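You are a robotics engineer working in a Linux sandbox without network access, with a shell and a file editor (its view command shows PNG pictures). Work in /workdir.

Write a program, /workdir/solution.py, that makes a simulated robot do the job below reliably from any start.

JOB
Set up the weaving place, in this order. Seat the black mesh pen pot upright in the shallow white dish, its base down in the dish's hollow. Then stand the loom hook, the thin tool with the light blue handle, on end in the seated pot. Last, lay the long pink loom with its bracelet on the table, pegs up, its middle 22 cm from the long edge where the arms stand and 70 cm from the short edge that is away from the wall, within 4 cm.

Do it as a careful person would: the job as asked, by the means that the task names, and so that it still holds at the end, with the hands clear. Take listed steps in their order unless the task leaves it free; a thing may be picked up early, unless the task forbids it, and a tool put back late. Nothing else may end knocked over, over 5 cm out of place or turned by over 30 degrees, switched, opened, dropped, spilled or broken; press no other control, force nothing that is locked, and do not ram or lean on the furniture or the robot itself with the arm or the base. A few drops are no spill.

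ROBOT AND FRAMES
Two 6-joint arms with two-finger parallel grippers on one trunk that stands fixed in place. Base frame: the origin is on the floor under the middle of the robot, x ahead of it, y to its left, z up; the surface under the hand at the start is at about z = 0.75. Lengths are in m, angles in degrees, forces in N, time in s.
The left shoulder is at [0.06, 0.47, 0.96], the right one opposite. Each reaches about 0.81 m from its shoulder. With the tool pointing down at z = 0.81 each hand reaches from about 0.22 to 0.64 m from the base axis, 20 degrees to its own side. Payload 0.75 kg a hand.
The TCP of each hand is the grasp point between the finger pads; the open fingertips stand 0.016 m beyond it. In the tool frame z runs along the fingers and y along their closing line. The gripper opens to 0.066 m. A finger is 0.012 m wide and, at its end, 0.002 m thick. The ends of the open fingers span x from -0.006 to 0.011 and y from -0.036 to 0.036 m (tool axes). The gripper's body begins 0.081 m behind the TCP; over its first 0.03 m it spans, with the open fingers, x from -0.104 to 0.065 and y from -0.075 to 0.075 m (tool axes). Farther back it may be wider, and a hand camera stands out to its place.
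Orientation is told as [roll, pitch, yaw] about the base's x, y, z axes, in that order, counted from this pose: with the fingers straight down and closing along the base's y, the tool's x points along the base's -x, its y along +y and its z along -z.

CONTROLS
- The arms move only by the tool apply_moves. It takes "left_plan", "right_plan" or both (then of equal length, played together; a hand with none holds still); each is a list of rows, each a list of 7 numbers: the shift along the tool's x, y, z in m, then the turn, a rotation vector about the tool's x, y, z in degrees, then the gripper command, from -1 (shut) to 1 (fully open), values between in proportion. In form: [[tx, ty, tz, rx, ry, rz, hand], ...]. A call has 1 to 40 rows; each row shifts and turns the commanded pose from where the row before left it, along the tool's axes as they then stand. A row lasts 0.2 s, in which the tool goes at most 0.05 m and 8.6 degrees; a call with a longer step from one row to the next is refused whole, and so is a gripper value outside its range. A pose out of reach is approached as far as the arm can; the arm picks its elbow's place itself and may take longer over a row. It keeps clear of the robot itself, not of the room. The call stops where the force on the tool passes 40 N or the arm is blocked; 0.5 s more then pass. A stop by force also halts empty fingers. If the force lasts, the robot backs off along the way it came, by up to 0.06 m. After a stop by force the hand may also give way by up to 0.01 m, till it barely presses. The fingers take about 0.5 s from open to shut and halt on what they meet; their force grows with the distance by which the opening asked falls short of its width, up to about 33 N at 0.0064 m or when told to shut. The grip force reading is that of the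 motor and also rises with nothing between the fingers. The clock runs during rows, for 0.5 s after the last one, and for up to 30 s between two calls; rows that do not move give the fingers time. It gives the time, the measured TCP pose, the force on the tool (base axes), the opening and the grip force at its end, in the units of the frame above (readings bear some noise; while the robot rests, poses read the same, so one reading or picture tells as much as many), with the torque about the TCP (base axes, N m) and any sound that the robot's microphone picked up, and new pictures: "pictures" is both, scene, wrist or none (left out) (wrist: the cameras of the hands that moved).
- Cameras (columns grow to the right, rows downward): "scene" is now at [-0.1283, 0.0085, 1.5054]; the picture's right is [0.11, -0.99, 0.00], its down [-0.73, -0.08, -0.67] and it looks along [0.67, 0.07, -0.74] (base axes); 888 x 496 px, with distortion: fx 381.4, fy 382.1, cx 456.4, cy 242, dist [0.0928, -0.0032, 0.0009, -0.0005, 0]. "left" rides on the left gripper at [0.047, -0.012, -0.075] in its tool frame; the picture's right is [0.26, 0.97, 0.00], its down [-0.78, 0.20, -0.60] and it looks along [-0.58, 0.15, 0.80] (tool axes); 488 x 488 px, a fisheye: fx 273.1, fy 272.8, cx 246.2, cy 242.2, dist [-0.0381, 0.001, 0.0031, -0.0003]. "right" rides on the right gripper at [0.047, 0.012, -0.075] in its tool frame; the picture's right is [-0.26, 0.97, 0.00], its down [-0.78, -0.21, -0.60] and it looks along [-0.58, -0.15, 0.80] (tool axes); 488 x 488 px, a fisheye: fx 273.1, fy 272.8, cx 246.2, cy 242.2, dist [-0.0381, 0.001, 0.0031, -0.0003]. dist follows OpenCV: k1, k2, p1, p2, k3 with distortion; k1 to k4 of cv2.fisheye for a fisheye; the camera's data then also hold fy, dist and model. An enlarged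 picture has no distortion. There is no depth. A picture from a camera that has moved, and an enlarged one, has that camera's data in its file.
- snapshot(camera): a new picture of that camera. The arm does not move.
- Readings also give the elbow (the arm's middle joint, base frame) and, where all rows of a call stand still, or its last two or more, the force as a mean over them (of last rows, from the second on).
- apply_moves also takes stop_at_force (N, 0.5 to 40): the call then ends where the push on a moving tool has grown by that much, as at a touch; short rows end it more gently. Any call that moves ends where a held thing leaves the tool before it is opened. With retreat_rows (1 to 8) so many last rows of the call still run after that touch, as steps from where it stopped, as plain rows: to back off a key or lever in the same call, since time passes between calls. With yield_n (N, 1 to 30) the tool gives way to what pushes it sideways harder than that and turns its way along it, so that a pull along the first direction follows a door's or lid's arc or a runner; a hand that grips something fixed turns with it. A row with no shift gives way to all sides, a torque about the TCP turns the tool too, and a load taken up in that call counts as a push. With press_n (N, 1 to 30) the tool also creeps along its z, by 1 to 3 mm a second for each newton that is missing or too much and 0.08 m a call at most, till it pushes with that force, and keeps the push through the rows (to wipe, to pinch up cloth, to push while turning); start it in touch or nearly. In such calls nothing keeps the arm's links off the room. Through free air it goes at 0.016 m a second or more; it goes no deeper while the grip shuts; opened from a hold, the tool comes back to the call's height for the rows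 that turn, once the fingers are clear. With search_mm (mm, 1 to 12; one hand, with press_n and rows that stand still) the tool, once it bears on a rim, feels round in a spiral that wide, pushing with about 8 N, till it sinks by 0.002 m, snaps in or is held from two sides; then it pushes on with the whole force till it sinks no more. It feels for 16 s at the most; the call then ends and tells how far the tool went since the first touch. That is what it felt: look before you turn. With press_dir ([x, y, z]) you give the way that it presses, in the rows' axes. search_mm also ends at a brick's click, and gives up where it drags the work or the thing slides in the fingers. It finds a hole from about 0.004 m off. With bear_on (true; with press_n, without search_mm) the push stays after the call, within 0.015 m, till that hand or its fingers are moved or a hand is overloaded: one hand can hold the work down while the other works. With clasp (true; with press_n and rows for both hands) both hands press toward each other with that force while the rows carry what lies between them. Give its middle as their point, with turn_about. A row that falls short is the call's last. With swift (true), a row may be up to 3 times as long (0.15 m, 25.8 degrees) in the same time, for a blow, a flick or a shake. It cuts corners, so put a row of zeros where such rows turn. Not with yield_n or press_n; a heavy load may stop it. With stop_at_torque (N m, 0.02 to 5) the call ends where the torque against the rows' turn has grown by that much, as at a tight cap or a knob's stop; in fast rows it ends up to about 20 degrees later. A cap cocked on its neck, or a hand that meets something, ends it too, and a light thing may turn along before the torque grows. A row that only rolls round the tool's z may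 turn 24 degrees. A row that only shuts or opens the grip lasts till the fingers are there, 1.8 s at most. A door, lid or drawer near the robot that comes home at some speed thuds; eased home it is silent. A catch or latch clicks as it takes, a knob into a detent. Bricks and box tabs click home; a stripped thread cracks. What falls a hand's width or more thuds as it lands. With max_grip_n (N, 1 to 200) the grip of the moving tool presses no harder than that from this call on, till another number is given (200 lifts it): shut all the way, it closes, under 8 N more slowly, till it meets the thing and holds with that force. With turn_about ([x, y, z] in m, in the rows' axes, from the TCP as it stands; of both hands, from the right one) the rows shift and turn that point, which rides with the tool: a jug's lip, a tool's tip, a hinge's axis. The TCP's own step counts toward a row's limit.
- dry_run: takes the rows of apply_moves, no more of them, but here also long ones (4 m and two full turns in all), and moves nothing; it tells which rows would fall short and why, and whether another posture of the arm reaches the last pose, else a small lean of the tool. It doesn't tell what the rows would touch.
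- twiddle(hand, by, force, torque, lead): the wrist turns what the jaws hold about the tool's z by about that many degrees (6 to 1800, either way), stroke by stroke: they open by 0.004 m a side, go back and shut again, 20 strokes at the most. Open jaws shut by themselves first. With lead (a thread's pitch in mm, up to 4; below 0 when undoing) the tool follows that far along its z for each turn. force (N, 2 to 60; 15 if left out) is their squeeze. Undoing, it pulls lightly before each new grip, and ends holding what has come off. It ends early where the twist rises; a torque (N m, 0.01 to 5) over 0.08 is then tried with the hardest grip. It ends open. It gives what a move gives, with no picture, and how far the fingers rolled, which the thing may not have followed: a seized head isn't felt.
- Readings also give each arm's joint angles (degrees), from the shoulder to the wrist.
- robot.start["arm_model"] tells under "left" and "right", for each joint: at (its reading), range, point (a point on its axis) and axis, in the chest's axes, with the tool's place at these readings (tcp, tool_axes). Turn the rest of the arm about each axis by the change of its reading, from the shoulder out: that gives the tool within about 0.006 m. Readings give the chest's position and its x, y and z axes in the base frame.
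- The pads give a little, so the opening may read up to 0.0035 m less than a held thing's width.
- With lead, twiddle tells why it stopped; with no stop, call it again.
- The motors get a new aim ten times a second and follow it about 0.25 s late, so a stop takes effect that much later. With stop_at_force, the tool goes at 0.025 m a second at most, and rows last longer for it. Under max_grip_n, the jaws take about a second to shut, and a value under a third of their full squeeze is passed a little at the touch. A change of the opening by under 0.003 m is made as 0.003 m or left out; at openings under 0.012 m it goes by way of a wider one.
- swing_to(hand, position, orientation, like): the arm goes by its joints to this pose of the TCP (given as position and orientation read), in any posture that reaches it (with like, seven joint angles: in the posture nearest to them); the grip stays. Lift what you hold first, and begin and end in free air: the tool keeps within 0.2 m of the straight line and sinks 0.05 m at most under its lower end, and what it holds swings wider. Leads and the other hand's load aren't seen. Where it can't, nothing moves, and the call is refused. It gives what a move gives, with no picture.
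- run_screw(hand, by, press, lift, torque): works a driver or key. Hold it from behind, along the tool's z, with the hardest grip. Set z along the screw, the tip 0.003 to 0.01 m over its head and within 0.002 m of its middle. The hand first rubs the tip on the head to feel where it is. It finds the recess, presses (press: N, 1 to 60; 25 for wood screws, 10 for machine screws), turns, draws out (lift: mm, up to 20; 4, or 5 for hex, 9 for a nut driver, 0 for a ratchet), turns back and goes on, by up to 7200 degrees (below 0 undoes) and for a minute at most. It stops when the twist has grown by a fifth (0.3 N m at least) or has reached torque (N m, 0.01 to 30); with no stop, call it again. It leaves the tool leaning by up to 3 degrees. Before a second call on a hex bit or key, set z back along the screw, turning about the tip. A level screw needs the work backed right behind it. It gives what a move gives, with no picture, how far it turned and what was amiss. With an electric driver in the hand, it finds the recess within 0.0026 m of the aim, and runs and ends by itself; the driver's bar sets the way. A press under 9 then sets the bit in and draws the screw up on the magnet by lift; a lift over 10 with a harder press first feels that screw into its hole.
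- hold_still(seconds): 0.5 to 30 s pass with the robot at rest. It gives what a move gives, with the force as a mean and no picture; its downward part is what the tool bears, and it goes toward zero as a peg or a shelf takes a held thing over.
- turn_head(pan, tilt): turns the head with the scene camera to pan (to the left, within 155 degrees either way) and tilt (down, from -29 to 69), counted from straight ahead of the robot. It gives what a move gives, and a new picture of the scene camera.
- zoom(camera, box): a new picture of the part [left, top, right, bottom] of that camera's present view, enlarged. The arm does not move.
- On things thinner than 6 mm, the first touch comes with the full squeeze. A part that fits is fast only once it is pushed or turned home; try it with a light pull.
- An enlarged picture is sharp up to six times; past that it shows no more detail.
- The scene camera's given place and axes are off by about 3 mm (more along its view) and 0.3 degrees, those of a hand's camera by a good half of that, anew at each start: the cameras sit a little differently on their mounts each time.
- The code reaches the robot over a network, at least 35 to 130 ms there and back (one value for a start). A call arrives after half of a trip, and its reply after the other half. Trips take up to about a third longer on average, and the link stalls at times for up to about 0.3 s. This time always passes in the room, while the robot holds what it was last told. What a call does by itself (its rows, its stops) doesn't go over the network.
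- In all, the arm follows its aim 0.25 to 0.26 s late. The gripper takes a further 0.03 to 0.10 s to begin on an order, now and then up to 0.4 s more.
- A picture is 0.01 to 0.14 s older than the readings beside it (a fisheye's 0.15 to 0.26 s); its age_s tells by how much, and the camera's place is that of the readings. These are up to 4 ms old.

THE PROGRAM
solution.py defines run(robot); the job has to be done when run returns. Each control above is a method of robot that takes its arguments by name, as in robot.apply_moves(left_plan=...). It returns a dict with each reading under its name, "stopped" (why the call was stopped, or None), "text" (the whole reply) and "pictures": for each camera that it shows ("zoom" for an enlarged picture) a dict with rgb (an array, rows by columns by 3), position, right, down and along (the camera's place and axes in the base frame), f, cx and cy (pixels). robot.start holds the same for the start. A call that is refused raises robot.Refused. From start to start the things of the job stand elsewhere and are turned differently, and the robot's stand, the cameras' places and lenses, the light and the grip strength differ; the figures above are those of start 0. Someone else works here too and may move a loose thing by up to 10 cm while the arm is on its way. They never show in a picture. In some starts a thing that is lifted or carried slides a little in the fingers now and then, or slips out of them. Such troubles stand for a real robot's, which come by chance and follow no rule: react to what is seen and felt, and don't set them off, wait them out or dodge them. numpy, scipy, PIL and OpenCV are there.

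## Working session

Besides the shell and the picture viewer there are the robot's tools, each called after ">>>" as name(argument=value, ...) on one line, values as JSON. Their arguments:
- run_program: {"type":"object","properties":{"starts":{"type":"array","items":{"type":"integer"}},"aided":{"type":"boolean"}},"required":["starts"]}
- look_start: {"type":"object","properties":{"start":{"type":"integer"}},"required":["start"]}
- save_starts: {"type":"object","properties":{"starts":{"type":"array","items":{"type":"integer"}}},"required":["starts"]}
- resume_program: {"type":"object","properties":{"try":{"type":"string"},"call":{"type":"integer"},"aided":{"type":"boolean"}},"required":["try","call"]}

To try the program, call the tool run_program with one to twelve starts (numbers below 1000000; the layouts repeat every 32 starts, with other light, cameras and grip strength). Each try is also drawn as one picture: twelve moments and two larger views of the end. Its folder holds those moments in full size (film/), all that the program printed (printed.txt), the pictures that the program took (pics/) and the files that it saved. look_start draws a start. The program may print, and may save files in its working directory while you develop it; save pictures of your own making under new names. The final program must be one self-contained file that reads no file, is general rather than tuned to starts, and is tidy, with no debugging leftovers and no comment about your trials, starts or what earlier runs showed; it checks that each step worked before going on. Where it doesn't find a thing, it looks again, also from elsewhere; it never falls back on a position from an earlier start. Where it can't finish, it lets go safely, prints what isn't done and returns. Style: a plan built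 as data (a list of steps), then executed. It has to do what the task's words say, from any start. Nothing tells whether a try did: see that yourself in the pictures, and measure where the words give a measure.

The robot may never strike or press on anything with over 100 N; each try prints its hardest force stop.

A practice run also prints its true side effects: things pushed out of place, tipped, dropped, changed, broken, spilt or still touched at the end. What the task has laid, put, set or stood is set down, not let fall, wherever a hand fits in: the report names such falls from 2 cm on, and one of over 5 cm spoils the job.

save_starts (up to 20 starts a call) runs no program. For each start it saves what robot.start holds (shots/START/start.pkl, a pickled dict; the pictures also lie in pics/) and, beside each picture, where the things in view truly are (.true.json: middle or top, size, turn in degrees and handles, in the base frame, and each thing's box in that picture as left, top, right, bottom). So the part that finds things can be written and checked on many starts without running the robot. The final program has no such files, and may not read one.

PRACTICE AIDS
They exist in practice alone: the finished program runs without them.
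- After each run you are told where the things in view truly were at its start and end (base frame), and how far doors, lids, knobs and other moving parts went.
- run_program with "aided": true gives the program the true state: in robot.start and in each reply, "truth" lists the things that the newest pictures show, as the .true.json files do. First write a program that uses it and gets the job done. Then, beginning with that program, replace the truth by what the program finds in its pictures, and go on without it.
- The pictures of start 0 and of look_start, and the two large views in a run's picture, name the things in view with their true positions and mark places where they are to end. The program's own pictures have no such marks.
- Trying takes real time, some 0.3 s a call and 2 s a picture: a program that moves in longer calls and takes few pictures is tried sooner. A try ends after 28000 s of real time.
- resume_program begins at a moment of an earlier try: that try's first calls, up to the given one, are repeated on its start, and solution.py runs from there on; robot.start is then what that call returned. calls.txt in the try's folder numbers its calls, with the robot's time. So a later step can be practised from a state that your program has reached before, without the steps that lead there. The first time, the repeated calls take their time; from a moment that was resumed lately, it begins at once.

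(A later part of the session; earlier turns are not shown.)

View /workdir/v/a.png

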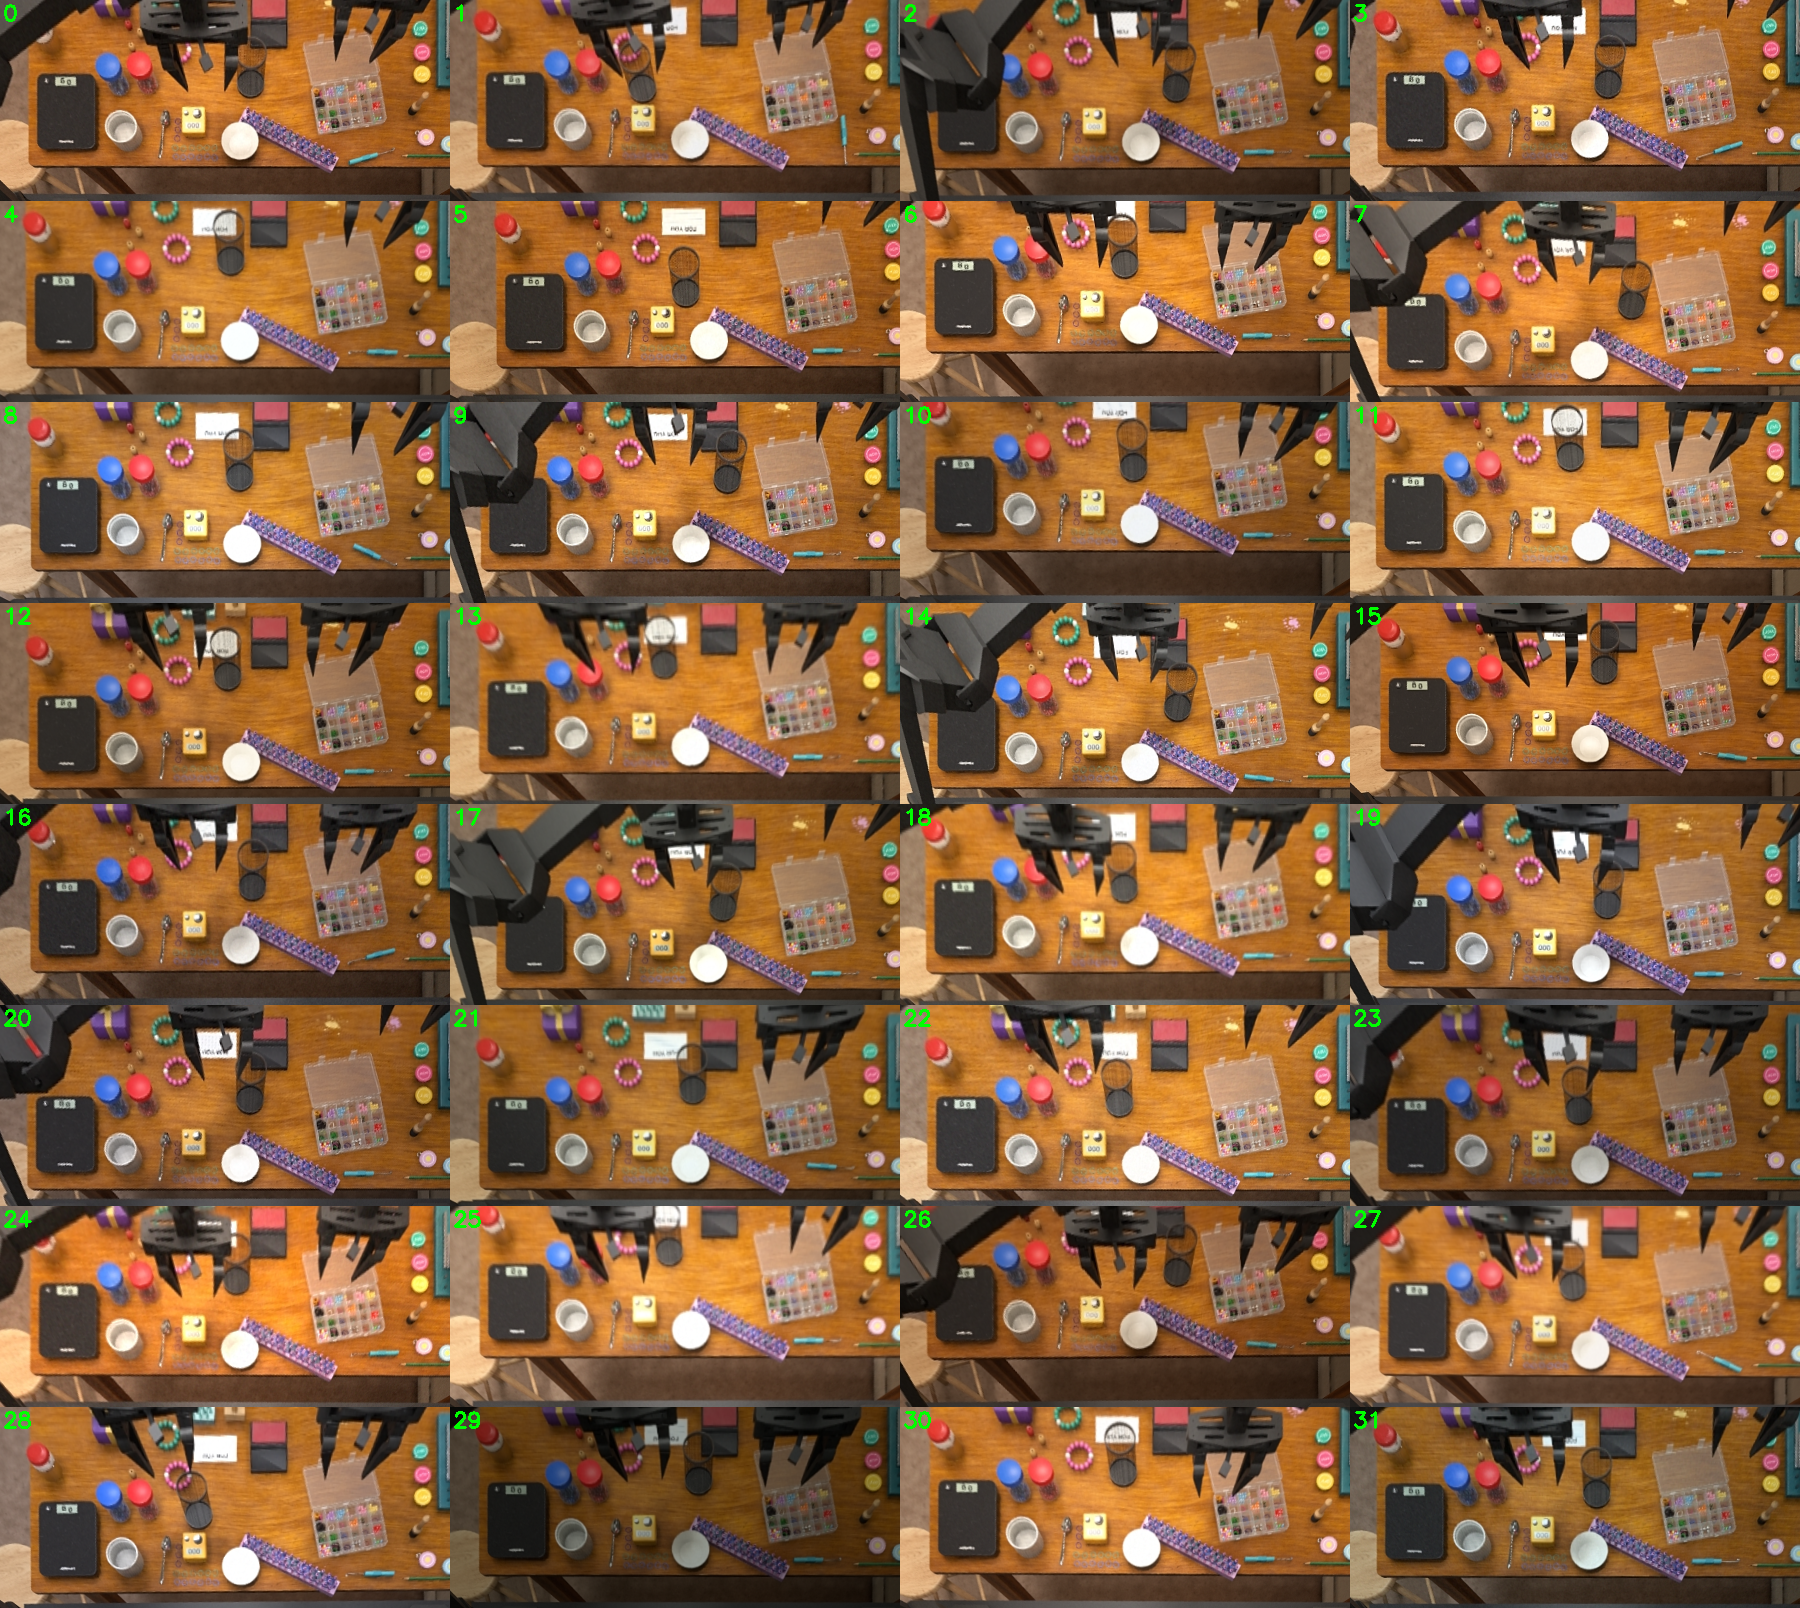

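View /workdir/v/b.png

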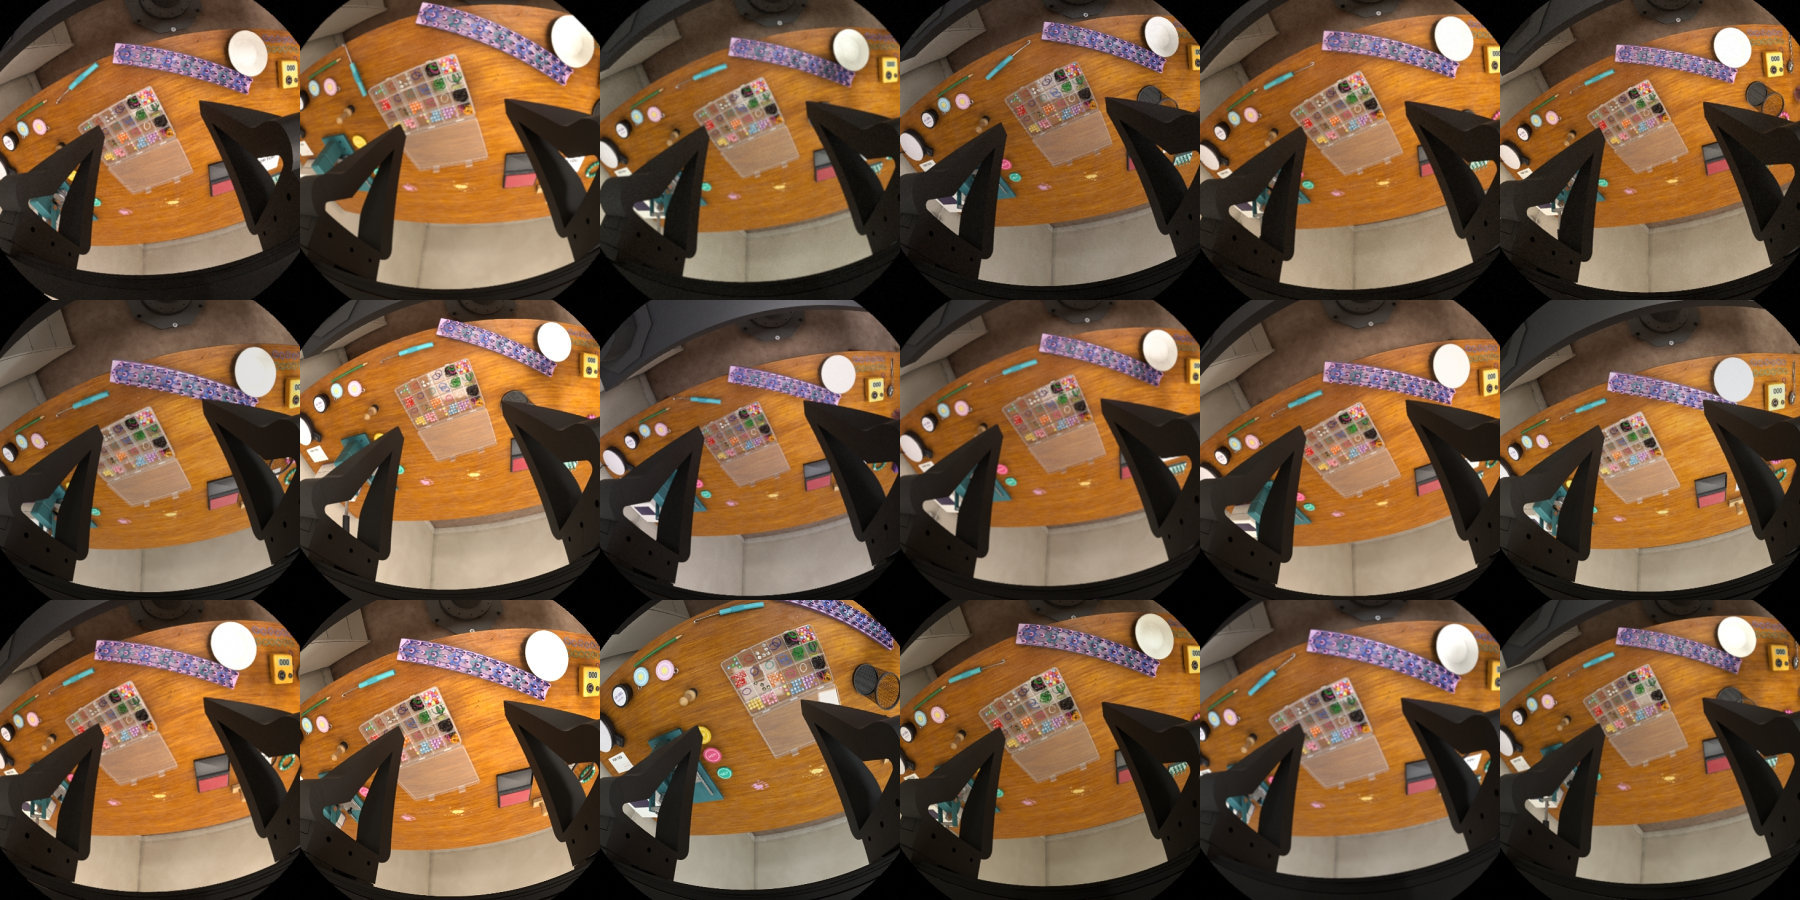

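```bash
cd /workdir; mkdir -p src; cat > src/a_head.py <<'EOF'
"""Set up the weaving place: pen pot into the dish, hook into the pot, loom to its place.

The head camera maps the table top. A hand camera's picture is matched to the wood grain of that
map, which tells where the hand truly is, so the things and the hands are measured in one frame.
"""
from collections import namedtuple

import cv2
import numpy as np
from scipy.optimize import least_squares, minimize
from scipy.spatial.transform import Rotation

# Lengths in m, angles in degrees.
TABLE_Z = 0.75
POT_RADIUS, POT_HEIGHT, POT_WALL = 0.040, 0.098, 0.003
DISH_RADIUS, DISH_HEIGHT, SEAT_HEIGHT = 0.055, 0.024, 0.012
HOOK_LENGTH, HANDLE_LENGTH, HANDLE_WIDTH = 0.143, 0.092, 0.012
LOOM_LENGTH, LOOM_WIDTH, LOOM_HEIGHT = 0.312, 0.046, 0.030
FROM_LONG_EDGE, FROM_SHORT_EDGE, LOOM_TOLERANCE = 0.22, 0.70, 0.04
FINGERTIP, FULL_OPENING = 0.016, 0.066
WORK_AREA = (0.20, 0.86, -0.66, 0.44)
UP = np.array([0.0, 0.0, 1.0])


class Trouble(Exception):
    """An attempt at a step did not work out."""


def turn(axes, *angles):
    return Rotation.from_euler(axes, angles if len(axes) > 1 else angles[0], degrees=True).as_matrix()


def heading(vector):
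    return float(np.degrees(np.arctan2(vector[1], vector[0])))


def toward(angle):
    return np.array([np.cos(np.radians(angle)), np.sin(np.radians(angle)), 0.0])


def wrap(angle, period=360.0):
    return (angle + period / 2) % period - period / 2


def at_height(point, z):
    return np.array([point[0], point[1], z])


def apart(a, b):
    """Distance between two points as seen from above."""
    return float(np.hypot(a[0] - b[0], a[1] - b[1]))


def unit(vector):
    return vector / np.linalg.norm(vector, axis=-1, keepdims=True)


def around(point, reach):
    return point[0] - reach, point[0] + reach, point[1] - reach, point[1] + reach


def grid(area, step, z):
    """Points of a level plane; rows run along x and columns along y."""
    x, y = np.meshgrid(np.arange(area[0], area[1], step), np.arange(area[2], area[3], step), indexing="ij")
    return np.stack([x, y, np.full_like(x, z)], -1)


def blur(image, sigma):
    return cv2.GaussianBlur(image, (0, 0), sigma)


EOF
cat > src/b_view.py <<'EOF'
# ---------------------------------------------------------------- pictures

class View:
    """One picture with its camera."""

    def __init__(self, picture):
        self.rgb = np.ascontiguousarray(picture["rgb"], dtype=np.uint8)
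        self.position = np.array(picture["position"], float)
        axes = np.array([picture["right"], picture["down"], picture["along"]], float).T
        self.axes = Rotation.from_matrix(axes).as_matrix()
        self.focal = np.array([picture["f"], picture.get("fy", picture["f"])])
        self.middle = np.array([picture["cx"], picture["cy"]])
        self.fisheye = picture.get("model") == "fisheye"
        self.dist = np.array(picture.get("dist", np.zeros(5)), float)

    def project(self, points):
        q, k = (np.asarray(points, float) - self.position) @ self.axes, self.dist
        if self.fisheye:
            r = np.hypot(q[..., 0], q[..., 1]) + 1e-12
            t = np.minimum(np.arctan2(r, q[..., 2]), 1.5)
            s = t * t
            n = q[..., :2] * (t * (1 + s * (k[0] + s * (k[1] + s * (k[2] + s * k[3])))) / r)[..., None]
        else:
            n = q[..., :2] / np.maximum(q[..., 2:], 1e-3)
            if k.any():
                x, y = n[..., 0], n[..., 1]
                s = np.minimum(x * x + y * y, 6)
                gain = 1 + s * (k[0] + s * (k[1] + s * k[4]))
                n = np.stack([x * gain + 2 * k[2] * x * y + k[3] * (s + 2 * x * x),
                              y * gain + 2 * k[3] * x * y + k[2] * (s + 2 * y * y)], -1)
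        return n * self.focal + self.middle

    def colours(self, points):
        """The colours seen at a 2-D array of points, and which of the points are in the picture."""
        pixels = self.project(points).astype(np.float32)
        seen = ((pixels >= 1) & (pixels <= np.array(self.rgb.shape[1::-1]) - 2)).all(-1)
        if self.fisheye:
            seen &= (((pixels - self.middle) / self.focal) ** 2).sum(-1) < 1.0
        return cv2.remap(self.rgb, pixels, None, cv2.INTER_LINEAR) * seen[..., None], seen


class Mosaic:
    """Pictures taken from one place; each point is read from the sharpest one that shows it."""

    def __init__(self, views):
        self.views = sorted(views, key=lambda view: view.focal[0])
        self.position = views[0].position

    def colours(self, points):
        rgb, seen = self.views[0].colours(points)
        for view in self.views[1:]:
            more, inside = view.colours(points)
            rgb[inside] = more[inside]
            seen |= inside
        return rgb, seen


def hsv(rgb):
    return cv2.split(cv2.cvtColor(rgb, cv2.COLOR_RGB2HSV))


def is_wood(rgb):
    hue, saturation, value = hsv(blur(rgb, 1))
    return (hue >= 8) & (hue <= 21) & (saturation > 150) & (value > 35)


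def wood_grain(rgb, mask):
    """The fine pattern of the wood, free of shadows and brightness."""
    weight = mask.astype(np.float32)

    def mean(image, sigma):
        return blur(image * weight, sigma) / (blur(weight, sigma) + 1e-4)

    level = np.log(rgb[..., :2].astype(np.float32).sum(-1) + 20)
    fine = mean(level, 0.8) - mean(level, 4)
    return fine / np.sqrt(mean(fine * fine, 10) + 1e-5) * weight


def shrink(mask, size):
    return cv2.erode(mask.astype(np.uint8), np.ones((size, size), np.uint8))


class TableMap:
    """The wood grain of the table as seen from above, to which hand cameras are matched."""

    STEP = 0.001
    ROUNDS = ((24, 45, 4.0), (20, 8, 2.0), (16, 4, 1.2))  # half patch, search, tolerance (map steps)

    def __init__(self, mosaic):
        self.points = grid(WORK_AREA, self.STEP, TABLE_Z)
        rgb, _ = mosaic.colours(self.points)
        self.grain = wood_grain(rgb, shrink(is_wood(rgb), 3))

    def register(self, view):
        """Correct the view's camera pose; False, and no change, if the grain does not match."""
        before = view.position, view.axes
        agreeing = 0
        for half, search, tolerance in self.ROUNDS:
            seen, mapped = self._match(view, half, search)
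            agreeing = self._fit(view, seen, mapped, tolerance) if len(seen) >= 6 else 0
            if agreeing < 6:
                break
        turned = np.degrees(Rotation.from_matrix(view.axes @ before[1].T).magnitude())
        if agreeing >= 20 and turned < 12 and np.linalg.norm(view.position - before[0]) < 0.04:
            return True
        view.position, view.axes = before
        return False

    def _match(self, view, half, search):
        """Where patches of the view seem to lie on the table, and where the map has them."""
        centre = (view.position[:2] + 0.05 * view.axes[:2, 2] - self.points[0, 0, :2]) / self.STEP
        low = np.maximum(centre.astype(int) - 260, 0)
        points = self.points[low[0]:low[0] + 520, low[1]:low[1] + 520]
        if min(points.shape[:2]) < 4 * half:
            return [], []
        rgb, _ = view.colours(points)
        usable = shrink(is_wood(rgb) & (unit(view.position - points)[..., 2] > 0.42), 5)
        grain = wood_grain(rgb, usable)
        padded = np.pad(self.grain, search)
        size, seen, mapped = 2 * half, [], []
        for i in range(0, grain.shape[0] - size, half):
            for j in range(0, grain.shape[1] - size, half):
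                if usable[i:i + size, j:j + size].mean() < 0.6:
                    continue
                patch = grain[i:i + size, j:j + size]
                window = padded[low[0] + i:, low[1] + j:][:size + 2 * search, :size + 2 * search]
                score = cv2.matchTemplate(window, patch, cv2.TM_CCORR) / ((patch * patch).sum() + 1e-6)
                if score.max() > 0.2:
                    seen.append(points[i + half, j + half])
                    mapped.append(seen[-1] + self.STEP * np.append(peak(score) - search, 0))
        return np.array(seen), np.array(mapped)

    def _fit(self, view, seen, mapped, tolerance):
        """Move the camera so that the patches land on their matches; how many then agree."""
        rays = seen - view.position

        def misfit(change):
            place, way = view.position + change[:3], Rotation.from_rotvec(change[3:]).apply(rays)
            return (place + way * ((TABLE_Z - place[2]) / way[:, 2:]) - mapped)[:, :2] / self.STEP

        start = misfit(np.zeros(6))
        slope = np.stack([(misfit(1e-4 * axis) - start) / 1e-4 for axis in np.eye(6)], -1)
        prior = np.diag([100.0] * 3 + [10.0] * 3)
        random, guesses = np.random.default_rng(0), []
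        for _ in range(200):
            few = random.choice(len(seen), 3, replace=False)
            a = slope[few].reshape(-1, 6)
            guesses.append(-np.linalg.solve(a.T @ a + prior @ prior, a.T @ start[few].ravel()))
        guess = min(guesses, key=lambda g: np.minimum(((start + slope @ g) ** 2).sum(1), tolerance ** 2).sum())
        change = least_squares(lambda c: np.r_[misfit(c).ravel(), 0.3 * prior @ c], guess, loss="cauchy",
                               f_scale=tolerance / 2, x_scale=[0.001] * 3 + [0.005] * 3).x
        agreeing = int((np.linalg.norm(misfit(change), axis=1) < tolerance).sum())
        view.position = view.position + change[:3]
        view.axes = Rotation.from_rotvec(change[3:]).as_matrix() @ view.axes
        return agreeing


def peak(score):
    """Row and column of the highest score, to a fraction of a step."""
    i, j = np.unravel_index(score.argmax(), score.shape)
    if not (0 < i < score.shape[0] - 1 and 0 < j < score.shape[1] - 1):
        return np.array([i, j], float)
    lines = score[i - 1:i + 2, j], score[i, j - 1:j + 2]
    return np.array([i, j]) + [0.5 * (a - c) / (a - 2 * b + c - 1e-9) for a, b, c in lines]


EOF
cat > src/d_arm.py <<'EOF'
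# ---------------------------------------------------------------- arms

class Arm:
    """One arm, commanded by where its tool is truly to be.

    A posture is (waist, shoulder, elbow, pitch, side, roll). A stance is the tool's (tilt, side,
    roll) relative to the arm's upright plane: tilt 0 points down and 90 straight outward. With
    side 0 the forearm does not turn, and the wrist may pass through its stretched position.
    """

    # How far the command runs ahead of a joint that is falling or rising, due to its friction.
    LEAD = np.array([[-0.2, -2.2, -0.6, -0.6, -0.2, -0.3], [0.2, -0.2, 0.3, 0.0, 0.2, 0.3]])
    DOWN = np.diag([-1.0, 1.0, -1.0])

    def __init__(self, robot, side):
        self.robot, self.side = robot, side
        self.sign = 1 if side == "right" else -1
        model = robot.start["arm_model"][side]
        shoulder, elbow, wrist = (np.array(model["point"][k]) for k in (1, 3, 5))
        self.shoulder = shoulder + robot.start["chest position"]
        self.links = np.linalg.norm([elbow - shoulder, wrist - elbow, model["tcp"] - wrist], axis=1)
        self.shift, self.twist = np.zeros(3), np.eye(3)  # the true pose against the read one
        self.grip = 1.0
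        self.reply = robot.start
        self.command = self.read_posture()

    # Kinematics, in terms of the readings.

    def forward(self, posture):
        waist, shoulder, elbow, pitch, side, roll = posture
        upper, fore = np.radians([shoulder, shoulder + elbow])
        out, up = self.links[:2] @ np.array([[np.sin(upper), np.cos(upper)], [np.sin(fore), np.cos(fore)]])
        axes = turn("ZYX", waist, shoulder + elbow + pitch, side) @ turn("Z", roll)
        return self.shoulder + out * toward(waist) + up * UP + self.links[2] * axes[:, 2], axes

    def _wrist(self, position, stance):
        """The waist angle, and how far out and up from the shoulder the wrist lies."""
        tilt, side = np.radians(stance[:2])
        way, hand = position - self.shoulder, self.links[2]
        flat, aside = np.hypot(*way[:2]), -hand * np.sin(side)
        waist = heading(way) - np.degrees(np.arcsin(np.clip(aside / flat, -1, 1)))
        out = np.sqrt(max(flat ** 2 - aside ** 2, 0)) - hand * np.cos(side) * np.sin(tilt)
        return waist, out, way[2] + hand * np.cos(side) * np.cos(tilt)

    def stretch(self, position, stance):
        """The wrist's distance from the shoulder, as a part of the arm's length."""
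        return np.hypot(*self._wrist(position, stance)[1:]) / self.links[:2].sum()

    def inverse(self, position, stance):
        if not 0.25 < self.stretch(position, stance) < 0.995:
            raise Trouble(f"a place is out of the {self.side} arm's reach")
        waist, out, up = self._wrist(position, stance)
        (a, b), c = self.links[:2], np.hypot(out, up)
        upper = np.degrees(np.arctan2(out, up) - np.arccos((a * a + c * c - b * b) / (2 * a * c)))
        elbow = 180 - np.degrees(np.arccos((a * a + b * b - c * c) / (2 * a * b)))
        return np.array([waist, upper, elbow, 180 - stance[0] - upper - elbow, stance[1], stance[2]])

    @staticmethod
    def stance_in(posture):
        return np.array([180 - posture[1:4].sum(), posture[4], posture[5]])

    @staticmethod
    def _stance_of(waist, axes):
        pitch, side, roll = Rotation.from_matrix(turn("Z", -waist) @ axes).as_euler("YXZ", degrees=True)
        return np.array([wrap(180 - pitch), side, roll])

    def read_pose(self):
        angles = self.reply[self.side + "_orientation"]
        return np.array(self.reply[self.side + "_position"]), turn("xyz", *angles) @ self.DOWN

    def read_posture(self):
        position, axes = self.read_pose()
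        waist = heading(position - self.links[2] * axes[:, 2] - self.shoulder)
        return self.inverse(position, self._stance_of(waist, axes))

    # The true pose.

    def true_axes(self, position, stance):
        waist = self._wrist(position, stance)[0]
        return turn("ZYX", waist, 180 - stance[0], stance[1]) @ self.twist @ turn("Z", stance[2])

    def _offset(self, position):
        return turn("Z", heading(position - self.shoulder)) @ self.shift

    @property
    def position(self):
        position = self.read_pose()[0]
        return position + self._offset(position)

    @property
    def stance(self):
        return self.stance_in(self.read_posture())

    @property
    def axes(self):
        return self.true_axes(self.read_pose()[0], self.stance)

    @property
    def opening(self):
        return self.reply[self.side + "_opening"]

    def stance_for(self, position, axes):
        """The stance that gives the tool these true axes at this position."""
        stance = np.zeros(3)
        for _ in range(6):
            roll = turn("Z", stance[2])
            stance = self._stance_of(self._wrist(position, stance)[0], axes @ roll.T @ self.twist.T @ roll)
        return stance

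    def stance_aiming(self, position, vector, direction, near):
        """The stance with side 0 in which a vector in the tool's axes points in this direction."""
        def miss(x):
            return self.true_axes(position, (x[0], 0, x[1])) @ vector - direction

        tilt, roll = least_squares(miss, [near[0], near[2]]).x
        return np.array([tilt, 0, roll])

    def look(self, table):
        """A picture of the hand camera; its match with the table's map renews the true pose."""
        self.play([self.command], pictures="wrist")
        view = View(self.reply["pictures"][self.side])
        position, axes = self.read_pose()
        mount, mount_axes = axes.T @ (view.position - position), axes.T @ view.axes
        view.matched = table.register(view)
        if view.matched:
            true = view.axes @ mount_axes.T
            roll = turn("Z", self.stance[2])
            self.twist = roll @ axes.T @ true @ roll.T
            self.shift = turn("Z", -heading(position - self.shoulder)) @ (view.position - true @ mount - position)
        else:
            view.position, view.axes = self.position + self.axes @ mount, self.axes @ mount_axes
        return view

    # Motion.

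    def play(self, postures, pictures="none", **options):
        """Send one row for each posture."""
        for first in range(0, len(postures), 40):
            batch, rows = postures[first:first + 40], []
            position, axes = self.forward(self.command)
            for posture in batch:
                next_position, next_axes = self.forward(posture)
                spin = Rotation.from_matrix(axes.T @ next_axes).as_rotvec(degrees=True)
                rows.append([float(v) for v in (*axes.T @ (next_position - position), *spin, self.grip)])
                position, axes = next_position, next_axes
            self.reply = self.robot.apply_moves(**{self.side + "_plan": rows}, pictures=pictures, **options)
            self.command = batch[-1]
            if self.reply["stopped"] or "out of reach" in self.reply["text"]:
                self.command = self.read_posture()
                raise Trouble(f"the {self.side} arm stopped: {self.reply['stopped'] or 'out of reach'}")

    def move(self, position, stance=None, speed=0.12):
        """Go straight to a true position, allowing for each joint's friction, and come to rest."""
        here = self.read_posture()
        start, start_stance = self.forward(here)[0], self.stance_in(here)
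        stance = self.stance_in(self.aim) if stance is None else np.array(stance, float)
        end = position - self._offset(position)
        self.aim = self.inverse(end, stance)
        count = int(np.ceil(max(np.linalg.norm(end - start) / (0.2 * speed), 1,
                                np.abs(stance - start_stance).sum() / 6, np.abs(self.aim - here)[:4].max() / 5)))
        lead, postures = self.command - here, []
        for part in np.linspace(0, 1, count + 1)[1:]:
            posture = self.inverse(start + part * (end - start), start_stance + part * (stance - start_stance))
            step = posture - here
            wanted = np.where(step > 0, self.LEAD[1], self.LEAD[0])
            lead = lead + (wanted - lead) * np.minimum(np.abs(step) / 0.15, 1)
            postures.append(posture + lead * [1, 1, 1, 1, 0, 1])
            here = posture
        self.play(postures + [postures[-1]] * 2)

    def swing(self, position, stance):
        """Go by the joints to a pose in free air; this also fixes the commanded pose anew."""
        posture = self.inverse(np.array(position, float), stance)
        position, axes = self.forward(posture)
        waist, shoulder, elbow, pitch, _, roll = posture
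        self.reply = self.robot.swing_to(
            hand=self.side, position=position.tolist(),
            orientation=Rotation.from_matrix(axes @ self.DOWN).as_euler("xyz", degrees=True).tolist(),
            like=[float(v) for v in (self.sign * waist, shoulder - 11, 0, elbow + 11, 0, pitch, self.sign * roll)])
        self.command = self.aim = posture

    def set_opening(self, width):
        self.grip = float(np.clip(2 * width / FULL_OPENING - 1, -1, 1))
        self.play([self.command] * 4)


EOF
cat > src/z_collect.py <<'EOF'
import pickle
def zoom(robot,scene,points):
    px=scene.project(np.array(points)); lo,hi=px.min(0),px.max(0)
    size=scene.rgb.shape[1::-1]
    box=[int(max(lo[0],0)),int(max(lo[1],0)),int(min(hi[0]+1,size[0])),int(min(hi[1]+1,size[1]))]
    return View(robot.zoom(camera='scene',box=box)['pictures']['zoom'])
def corners(a,zs=(0.75,)): return [[x,y,z] for x in a[:2] for y in a[2:] for z in zs]
def run(robot):
    np.set_printoptions(suppress=True,precision=1)
    D={}
    L,R=Arm(robot,'left'),Arm(robot,'right')
    L.swing([0.28,0.47,1.06],(0,0,0)); R.swing([0.28,-0.47,1.06],(0,0,0))
    r=robot.turn_head(pan=0,tilt=50)
    r=robot.hold_still(seconds=0.5); r=robot.snapshot(camera='scene'); scene=View(r['pictures']['scene'])
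    T={t['name']:t for t in r['truth']}; D['truth']=T
    tiles=[zoom(robot,scene,corners(xs+ys)) for xs in ((0.2,0.5),(0.48,0.86)) for ys in ((-0.66,-0.1),(-0.12,0.44))]
    D['survey']=[scene]+tiles
    M=TableMap(Mosaic(D['survey']))
    pot=np.array(T['pen pot']['centre']); D['wrist']=[]
    def visit(tag,A,p,st):
        A.move(p,st); v=A.look(M); print(tag,v.matched,1000*(A.position-p),1000*A.shift,Rotation.from_matrix(A.twist).as_rotvec(degrees=True),A.stance-st,A.command-A.read_posture())
        D['wrist'].append((tag,v,A.position,A.axes))
    A=L if pot[1]>0 else R
    side=toward(heading(pot-A.shoulder)-90*A.sign)*0.039
    tilt=30
    while A.stretch(at_height(pot+side,0.93),(tilt,0,0))>0.97: tilt+=1
    A.move(at_height(pot*0.8+0.2*A.shoulder,1.0),(tilt,0,0))
    visit('pot',A,at_height(pot+side,0.93),(tilt,0,0))
    visit('pot',A,at_height(pot+side,0.885),(tilt,0,0))
    A.move(at_height(pot*0.8+0.2*A.shoulder,1.0))
    A.move(np.array([0.28,-0.47*A.sign,1.06]),(0,0,0))
    h=T['loom hook']; d=toward(h['yaw']); p=np.array(h['centre'])-d*0.055
    ax=np.array([d,np.cross(-UP,d),-UP]).T
    st=R.stance_for(p,ax); st[2]=np.clip(st[2],-168,168)
    R.move(at_height(p,0.95),st)
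    visit('hook',R,at_height(p,0.86),st)
    st=R.stance_for(p,ax); st[2]=np.clip(st[2],-168,168)
    visit('hook',R,at_height(p,0.80),st)
    R.move(at_height(p,0.9))
    l=T['pink peg loom']; p=np.array(l['centre']); ax=turn('ZY',l['yaw']+90,160)
    R.move(at_height(p,0.92),R.stance_for(p,ax))
    visit('loom',R,at_height(p,0.87),R.stance_for(p,ax))
    visit('loom',R,at_height(p,0.815),R.stance_for(p,ax))
    D['survey']=[v.__dict__ for v in D['survey']]; D['wrist']=[(t,v.__dict__,p,a) for t,v,p,a in D['wrist']]
    pickle.dump(D,open('data.pkl','wb'))
EOF
cat src/a_head.py src/b_view.py src/d_arm.py src/z_collect.py > solution.py; python3 -c "import solution"
```

```text
(no output)
```

>>> run_program(starts=[1,4,25,29], aided=true)

```text
start 1: the program ran to its end; ended at 43 s after 27 calls; force stops 0; side effects: none; picture: runs/006_start1/film.png
truly, at the start (base frame, m): pen pot middle [0.522, 0.166, 0.799], turned 99.0 degrees; dish top [0.36, 0.025, 0.758], turned -90.0 degrees; loom hook middle [0.367, -0.431, 0.756], turned -176.0 degrees; pot top [0.522, 0.166, 0.754], turned 99.0 degrees; pink peg loom middle [0.37, -0.118, 0.765], turned -27.0 degrees; craft table top [0.58, -0.19, 0.75], turned -90.0 degrees; letter bead middle [0.414, -0.21, 0.762], turned -169.0 degrees; letter bead middle [0.404, -0.211, 0.761], turned -65.0 degrees; letter bead middle [0.422, -0.208, 0.762], turned 10.0 degrees; letter bead middle [0.398, -0.215, 0.761], turned 116.0 degrees; letter bead middle [0.416, -0.218, 0.762], turned -61.0 degrees; letter bead middle [0.408, -0.218, 0.761], turned -2.0 degrees; letter bead middle [0.409, -0.224, 0.762], turned 0.0 degrees; letter bead middle [0.4, -0.223, 0.761], turned -83.0 degrees; starburst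 bracelet middle [0.37, -0.12, 0.774], turned -27.0 degrees; letter bead middle [0.403, -0.23, 0.762], turned -88.0 degrees
truly, at the end (base frame, m): pen pot middle [0.522, 0.166, 0.799], turned 99.0 degrees; dish top [0.36, 0.025, 0.758], turned -90.0 degrees; loom hook middle [0.367, -0.431, 0.756], turned -176.0 degrees; pot top [0.522, 0.166, 0.754], turned 99.0 degrees; pink peg loom middle [0.37, -0.118, 0.765], turned -27.0 degrees; craft table top [0.58, -0.19, 0.75], turned -90.0 degrees; starburst bracelet middle [0.37, -0.12, 0.774], turned -27.0 degrees; letter bead middle [0.404, -0.211, 0.761], turned -65.0 degrees; letter bead middle [0.398, -0.215, 0.761], turned 116.0 degrees; letter bead middle [0.398, -0.213, 0.755], turned -75.0 degrees; letter bead middle [0.414, -0.21, 0.762], turned -169.0 degrees; letter bead middle [0.407, -0.211, 0.755], turned -87.0 degrees; letter bead middle [0.422, -0.208, 0.762], turned 10.0 degrees; letter bead middle [0.408, -0.218, 0.761], turned -2.0 degrees; letter bead middle [0.414, -0.211, 0.755], turned -66.0 degrees; letter bead middle [0.399, -0.219, 0.755], turned 12.0 degrees
truly, parts that move: clear key slides from 0 (shut) to 2 (open) mm: -0 at the start, -0 to -0 on the way, -0 at the end; count key slides from 0 (shut) to 2 (open) mm: -0 at the start, -0 to -0 on the way, -0 at the end
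pot True [1.5 2.8 5.7] [0.4 2.2 8.1] [ 0.2 -2.7 -5.9] [-0.1  0.1 -0.1] [ 0.1 -0.3 -0.8  0.1 -0.1 -0.2]
pot True [ 0.6 -0.4 -2.2] [1.4 1.6 8.4] [ 0.2 -2.6 -5.8] [-0.4  0.1  0. ] [-0.3 -0.5  0.5 -0.8 -0.1 -0. ]
hook True [ 6.8 -1.1  1.4] [ 7.8 -2.5  2.1] [ 5.8 -0.5 -9. ] [ 0.1 -0.1 -0.4] [-0.1 -0.  -0.1 -0.2  0.1  0.1]
hook True [-2.7  1.2 -1.6] [ 4.9 -0.6 -0.4] [ 5.   0.3 -9.9] [0.2 0.1 0.7] [-0.2 -0.   0.2 -0.5 -0.1 -0.4]
loom True [-2.2  3.3 -2.9] [ 6.4  2.6 -4. ] [  3.7   1.3 -10.2] [0.1 0.4 0.4] [-0.1 -0.   0.2 -0.6 -0.4 -0.1]
loom False [-1.1 -1.5 -1.3] [ 6.4  2.6 -4. ] [  3.7   1.3 -10.2] [0.1 0.1 0.4] [-0.1 -0.1 -0.3 -0.  -0.1 -0.1]

start 4: the program ran to its end; ended at 49 s after 27 calls; force stops 0; side effects: none; picture: runs/006_start4/film.png
truly, at the start (base frame, m): pen pot middle [0.607, 0.052, 0.799], turned 35.0 degrees; dish top [0.36, 0.025, 0.758], turned -90.0 degrees; loom hook middle [0.34, -0.365, 0.756], turned 88.0 degrees; pink peg loom middle [0.37, -0.118, 0.765], turned -27.0 degrees; craft table top [0.58, -0.19, 0.75], turned -90.0 degrees; starburst bracelet middle [0.37, -0.12, 0.774], turned -27.0 degrees; bead scale middle [0.45, 0.535, 0.759], turned 90.0 degrees; bead scale tare button middle [0.536, 0.59, 0.769], slid to -0.0 (shut 0.0, open 0.002); clear bead box middle [0.475, -0.295, 0.76], turned -80.0 degrees; bead dish middle [0.36, 0.025, 0.762], turned -90.0 degrees; dial middle [0.66, 0.59, 0.798], turned to 0.0 degrees (shut 0.0, open 355.0); bead box lid middle [0.614, -0.27, 0.759], turned to 186.0 degrees (shut 0.0, open 186.0); blue lid middle [0.535, 0.385, 0.813], turned -90.0 degrees; kitchen timer middle [0.66, 0.59, 0.767], turned 90.0 degrees; bead bowl middle [0.385, 0.36, 0.773], turned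 -90.0 degrees; felt dauber middle [0.465, -0.49, 0.782], turned -90.0 degrees
truly, at the end (base frame, m): pen pot middle [0.607, 0.052, 0.799], turned 35.0 degrees; dish top [0.36, 0.025, 0.758], turned -90.0 degrees; loom hook middle [0.375, -0.293, 0.756], turned 81.0 degrees; pot top [0.607, 0.052, 0.754], turned 35.0 degrees; pink peg loom middle [0.37, -0.118, 0.765], turned -27.0 degrees; craft table top [0.58, -0.19, 0.75], turned -90.0 degrees; starburst bracelet middle [0.37, -0.12, 0.774], turned -27.0 degrees; letter bead middle [0.404, -0.211, 0.761], turned -65.0 degrees; letter bead middle [0.398, -0.215, 0.761], turned 116.0 degrees; letter bead middle [0.398, -0.213, 0.755], turned -75.0 degrees; letter bead middle [0.414, -0.21, 0.762], turned -169.0 degrees; letter bead middle [0.407, -0.211, 0.755], turned -87.0 degrees; letter bead middle [0.422, -0.208, 0.762], turned 10.0 degrees; letter bead middle [0.408, -0.218, 0.761], turned -2.0 degrees; letter bead middle [0.414, -0.211, 0.755], turned -66.0 degrees; letter bead middle [0.42, -0.209, 0.755], turned -65.0 degrees
truly, parts that move: bead scale tare button slides from 0 (shut) to 2 (open) mm: -0 at the start, -0 to -0 on the way, -0 at the end; dial turns from 0 (shut) to 355 (open) degrees: 0 at the start, 0 to 0 on the way, 0 at the end; bead box lid turns from 0 (shut) to 186 (open) degrees: 186 at the start, 186 to 186 on the way, 186 at the end; count key slides from 0 (shut) to 2 (open) mm: -0 at the start, -0 to -0 on the way, -0 at the end; clear key slides from 0 (shut) to 2 (open) mm: -0 at the start, -0 to -0 on the way, -0 at the end; ink pad lid turns from 0 (shut) to 180 (open) degrees: 180 at the start, 180 to 180 on the way, 180 at the end
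pot True [ 5.4  8.1 -7.1] [ 0.1  9.8 -1.6] [0.2 3.3 2.8] [-0.3 -0.1  0.1] [ 0.2 -0.5 -0.9  0.4  0.1 -0.2]
pot True [-0.8 -1.7 -6.7] [ 0.4  9.4 -2.1] [0.2 3.3 2.8] [-0.5 -0.2 -0.3] [-0.  -0.9  0.6 -0.7  0.2  0. ]
hook True [4.  1.5 1.9] [4.4 0.1 1.3] [ 2.7 -1.8  2.6] [ 0.3 -0.   0.1] [-0.3  0.1  0.1 -0.4  0.  -0.3]
hook True [ 0.1  1.9 -1.1] [ 3.6  1.3 -0.3] [ 2.3 -1.5  2.1] [ 0.2  0.2 -0.1] [-0.5 -0.2  0.4 -0.5 -0.2 -0.2]
loom True [-1.3  1.2  1. ] [4.9 3.1 1.2] [ 1.6 -1.3  2.3] [0. 0. 0.] [-0.1 -0.  -0.1 -0.3 -0.   0.2]
loom True [-1.4 -1.6 -0.3] [4.9 4.8 0.7] [ 1.2 -1.2  2. ] [-0.1 -0.1  0. ] [ 0.4  0.1 -0.1 -0.6  0.1  0.2]

start 25: the program crashed; ended at 25 s after 17 calls; force stops 0; side effects: none; picture: runs/006_start25/film.png
truly, at the start (base frame, m): pen pot middle [0.656, 0.089, 0.799], turned 170.0 degrees; dish top [0.41, 0.025, 0.758], turned -90.0 degrees; loom hook middle [0.39, -0.352, 0.756], turned -90.0 degrees; pot top [0.656, 0.089, 0.754], turned 170.0 degrees; pink peg loom middle [0.42, -0.118, 0.765], turned -27.0 degrees; craft table top [0.63, -0.19, 0.75], turned -90.0 degrees; loom band middle [0.457, -0.25, 0.761], turned -86.0 degrees; loom band middle [0.471, -0.256, 0.764], turned -101.0 degrees; loom band middle [0.464, -0.25, 0.761], turned -93.0 degrees; loom band middle [0.463, -0.26, 0.761], turned -88.0 degrees; starburst bracelet middle [0.42, -0.12, 0.774], turned -27.0 degrees; loom band middle [0.475, -0.292, 0.754], turned -81.0 degrees; loom band middle [0.503, -0.283, 0.754], turned -80.0 degrees; letter bead middle [0.48, -0.329, 0.755], turned 137.0 degrees; clear bead box middle [0.525, -0.295, 0.76], turned -80.0 degrees; rubber band middle [0.512, -0.313, 0.753]
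truly, at the end (base frame, m): pen pot middle [0.656, 0.089, 0.799], turned 170.0 degrees; dish top [0.41, 0.025, 0.758], turned -90.0 degrees; loom hook middle [0.39, -0.352, 0.756], turned -90.0 degrees; pot top [0.656, 0.089, 0.754], turned 170.0 degrees; pink peg loom middle [0.42, -0.118, 0.765], turned -27.0 degrees; craft table top [0.63, -0.19, 0.75], turned -90.0 degrees; pencil middle [0.38, -0.53, 0.753], turned 180.0 degrees; clay pendant middle [0.438, -0.525, 0.753], turned -30.0 degrees; bead bowl middle [0.435, 0.36, 0.773], turned -90.0 degrees; clay pendant middle [0.42, -0.604, 0.753], turned -130.0 degrees; felt dauber middle [0.515, -0.49, 0.782], turned -90.0 degrees; bead scale middle [0.5, 0.535, 0.759], turned 90.0 degrees; gel pot lid middle [0.425, -0.675, 0.775], turned 90.0 degrees; pot of glazing gel middle [0.425, -0.675, 0.763], turned 90.0 degrees; blue lid middle [0.585, 0.385, 0.813], turned -90.0 degrees; rubber band middle [0.377, 0.217, 0.751]
truly, parts that move: clear key slides from 0 (shut) to 2 (open) mm: -0 at the start, -0 to -0 on the way, -0 at the end; count key slides from 0 (shut) to 2 (open) mm: -0 at the start, -0 to -0 on the way, -0 at the end; ink pad lid turns from 0 (shut) to 180 (open) degrees: 180 at the start, 180 to 180 on the way, 180 at the end
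pot True [-0.1  0.  -3.5] [ 0.2 -0.2  2. ] [ 0.3 -1.   1. ] [-0.7 -0.1 -0.1] [ 0.2 -0.9 -0.  -0.6  0.1 -0.1]
pot True [-0.5  2.7 -6.7] [0.1 1.4 1.8] [ 0.5 -1.2  1. ] [-0.5 -0.1 -0.1] [ 0.2 -0.4 -0.4 -0.2  0.1  0.2]
Traceback (most recent call last):
  File "solution.py", line 458, in run
    R.move(at_height(p,0.95),st)
    ~~~~~~^^^^^^^^^^^^^^^^^^^^^^
  File "solution.py", line 406, in move
    self.play(postures + [postures[-1]] * 2)
    ~~~~~~~~~^^^^^^^^^^^^^^^^^^^^^^^^^^^^^^^
  File "solution.py", line 383, in play
    self.reply = self.robot.apply_moves(**{self.side + "_plan": rows}, pictures=pictures, **options)
                 ~~~~~~~~~~~~~~~~~~~~~~^^^^^^^^^^^^^^^^^^^^^^^^^^^^^^^^^^^^^^^^^^^^^^^^^^^^^^^^^^^^^
Refused: row 1 steps farther than a row can; nothing moved

start 29: the program crashed; ended at 26 s after 17 calls; force stops 0; side effects: none; picture: runs/006_start29/film.png
truly, at the start (base frame, m): pen pot middle [0.575, 0.002, 0.799], turned -147.0 degrees; dish top [0.36, 0.025, 0.758], turned -90.0 degrees; loom hook middle [0.34, -0.352, 0.756], turned -90.0 degrees; pink peg loom middle [0.37, -0.118, 0.765], turned -27.0 degrees; craft table top [0.58, -0.19, 0.75], turned -90.0 degrees; count key middle [0.434, 0.148, 0.78], slid to -0.0 (shut 0.0, open 0.002); starburst bracelet middle [0.37, -0.12, 0.774], turned -27.0 degrees; rubber band middle [0.325, 0.102, 0.751]; rubber band middle [0.354, 0.102, 0.751]; rubber band middle [0.328, 0.124, 0.751]; rubber band middle [0.354, 0.124, 0.751]; clear key middle [0.436, 0.18, 0.78], slid to -0.0 (shut 0.0, open 0.002); rubber band middle [0.326, 0.147, 0.751]; rubber band middle [0.353, 0.146, 0.751]; bead dish middle [0.36, 0.025, 0.762], turned -90.0 degrees; band counter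 middle [0.42, 0.16, 0.764], turned 90.0 degrees
truly, at the end (base frame, m): pen pot middle [0.575, 0.002, 0.799], turned -147.0 degrees; dish top [0.36, 0.025, 0.758], turned -90.0 degrees; loom hook middle [0.34, -0.352, 0.756], turned -90.0 degrees; pot top [0.575, 0.002, 0.754], turned -147.0 degrees; pink peg loom middle [0.37, -0.118, 0.765], turned -27.0 degrees; craft table top [0.58, -0.19, 0.75], turned -90.0 degrees; pencil middle [0.33, -0.53, 0.753], turned 180.0 degrees; clay pendant middle [0.388, -0.524, 0.753], turned -30.0 degrees; bead bowl middle [0.385, 0.36, 0.773], turned -90.0 degrees; felt dauber middle [0.465, -0.49, 0.782], turned -90.0 degrees; clay pendant middle [0.37, -0.604, 0.753], turned -130.0 degrees; bead scale middle [0.45, 0.535, 0.759], turned 90.0 degrees; gel pot lid middle [0.375, -0.675, 0.775], turned 90.0 degrees; blue lid middle [0.535, 0.385, 0.813], turned -90.0 degrees; letter bead middle [0.464, -0.391, 0.755], turned 107.0 degrees; letter bead middle [0.462, -0.384, 0.755], turned -85.0 degrees
truly, parts that move: count key slides from 0 (shut) to 2 (open) mm: -0 at the start, -0 to -0 on the way, -0 at the end; clear key slides from 0 (shut) to 2 (open) mm: -0 at the start, -0 to -0 on the way, -0 at the end; ink pad lid turns from 0 (shut) to 180 (open) degrees: 180 at the start, 180 to 180 on the way, 180 at the end
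pot True [-0.2  2.8 -0.9] [0.4 1.4 5.5] [ 1.7 -0.9 -4.5] [-0.7  0.  -0.1] [ 0.1 -0.1 -1.6  0.3 -0.  -0.1]
pot True [ 0.4  1.2 -6.8] [0.8 1.9 5.5] [ 1.5 -0.9 -4.7] [-0.6  0.1 -0. ] [-0.2 -0.8  0.3 -0.7 -0.1  0.1]
Traceback (most recent call last):
  File "solution.py", line 458, in run
    R.move(at_height(p,0.95),st)
    ~~~~~~^^^^^^^^^^^^^^^^^^^^^^
  File "solution.py", line 406, in move
    self.play(postures + [postures[-1]] * 2)
    ~~~~~~~~~^^^^^^^^^^^^^^^^^^^^^^^^^^^^^^^
  File "solution.py", line 383, in play
    self.reply = self.robot.apply_moves(**{self.side + "_plan": rows}, pictures=pictures, **options)
                 ~~~~~~~~~~~~~~~~~~~~~~^^^^^^^^^^^^^^^^^^^^^^^^^^^^^^^^^^^^^^^^^^^^^^^^^^^^^^^^^^^^^
Refused: row 1 steps farther than a row can; nothing moved
```

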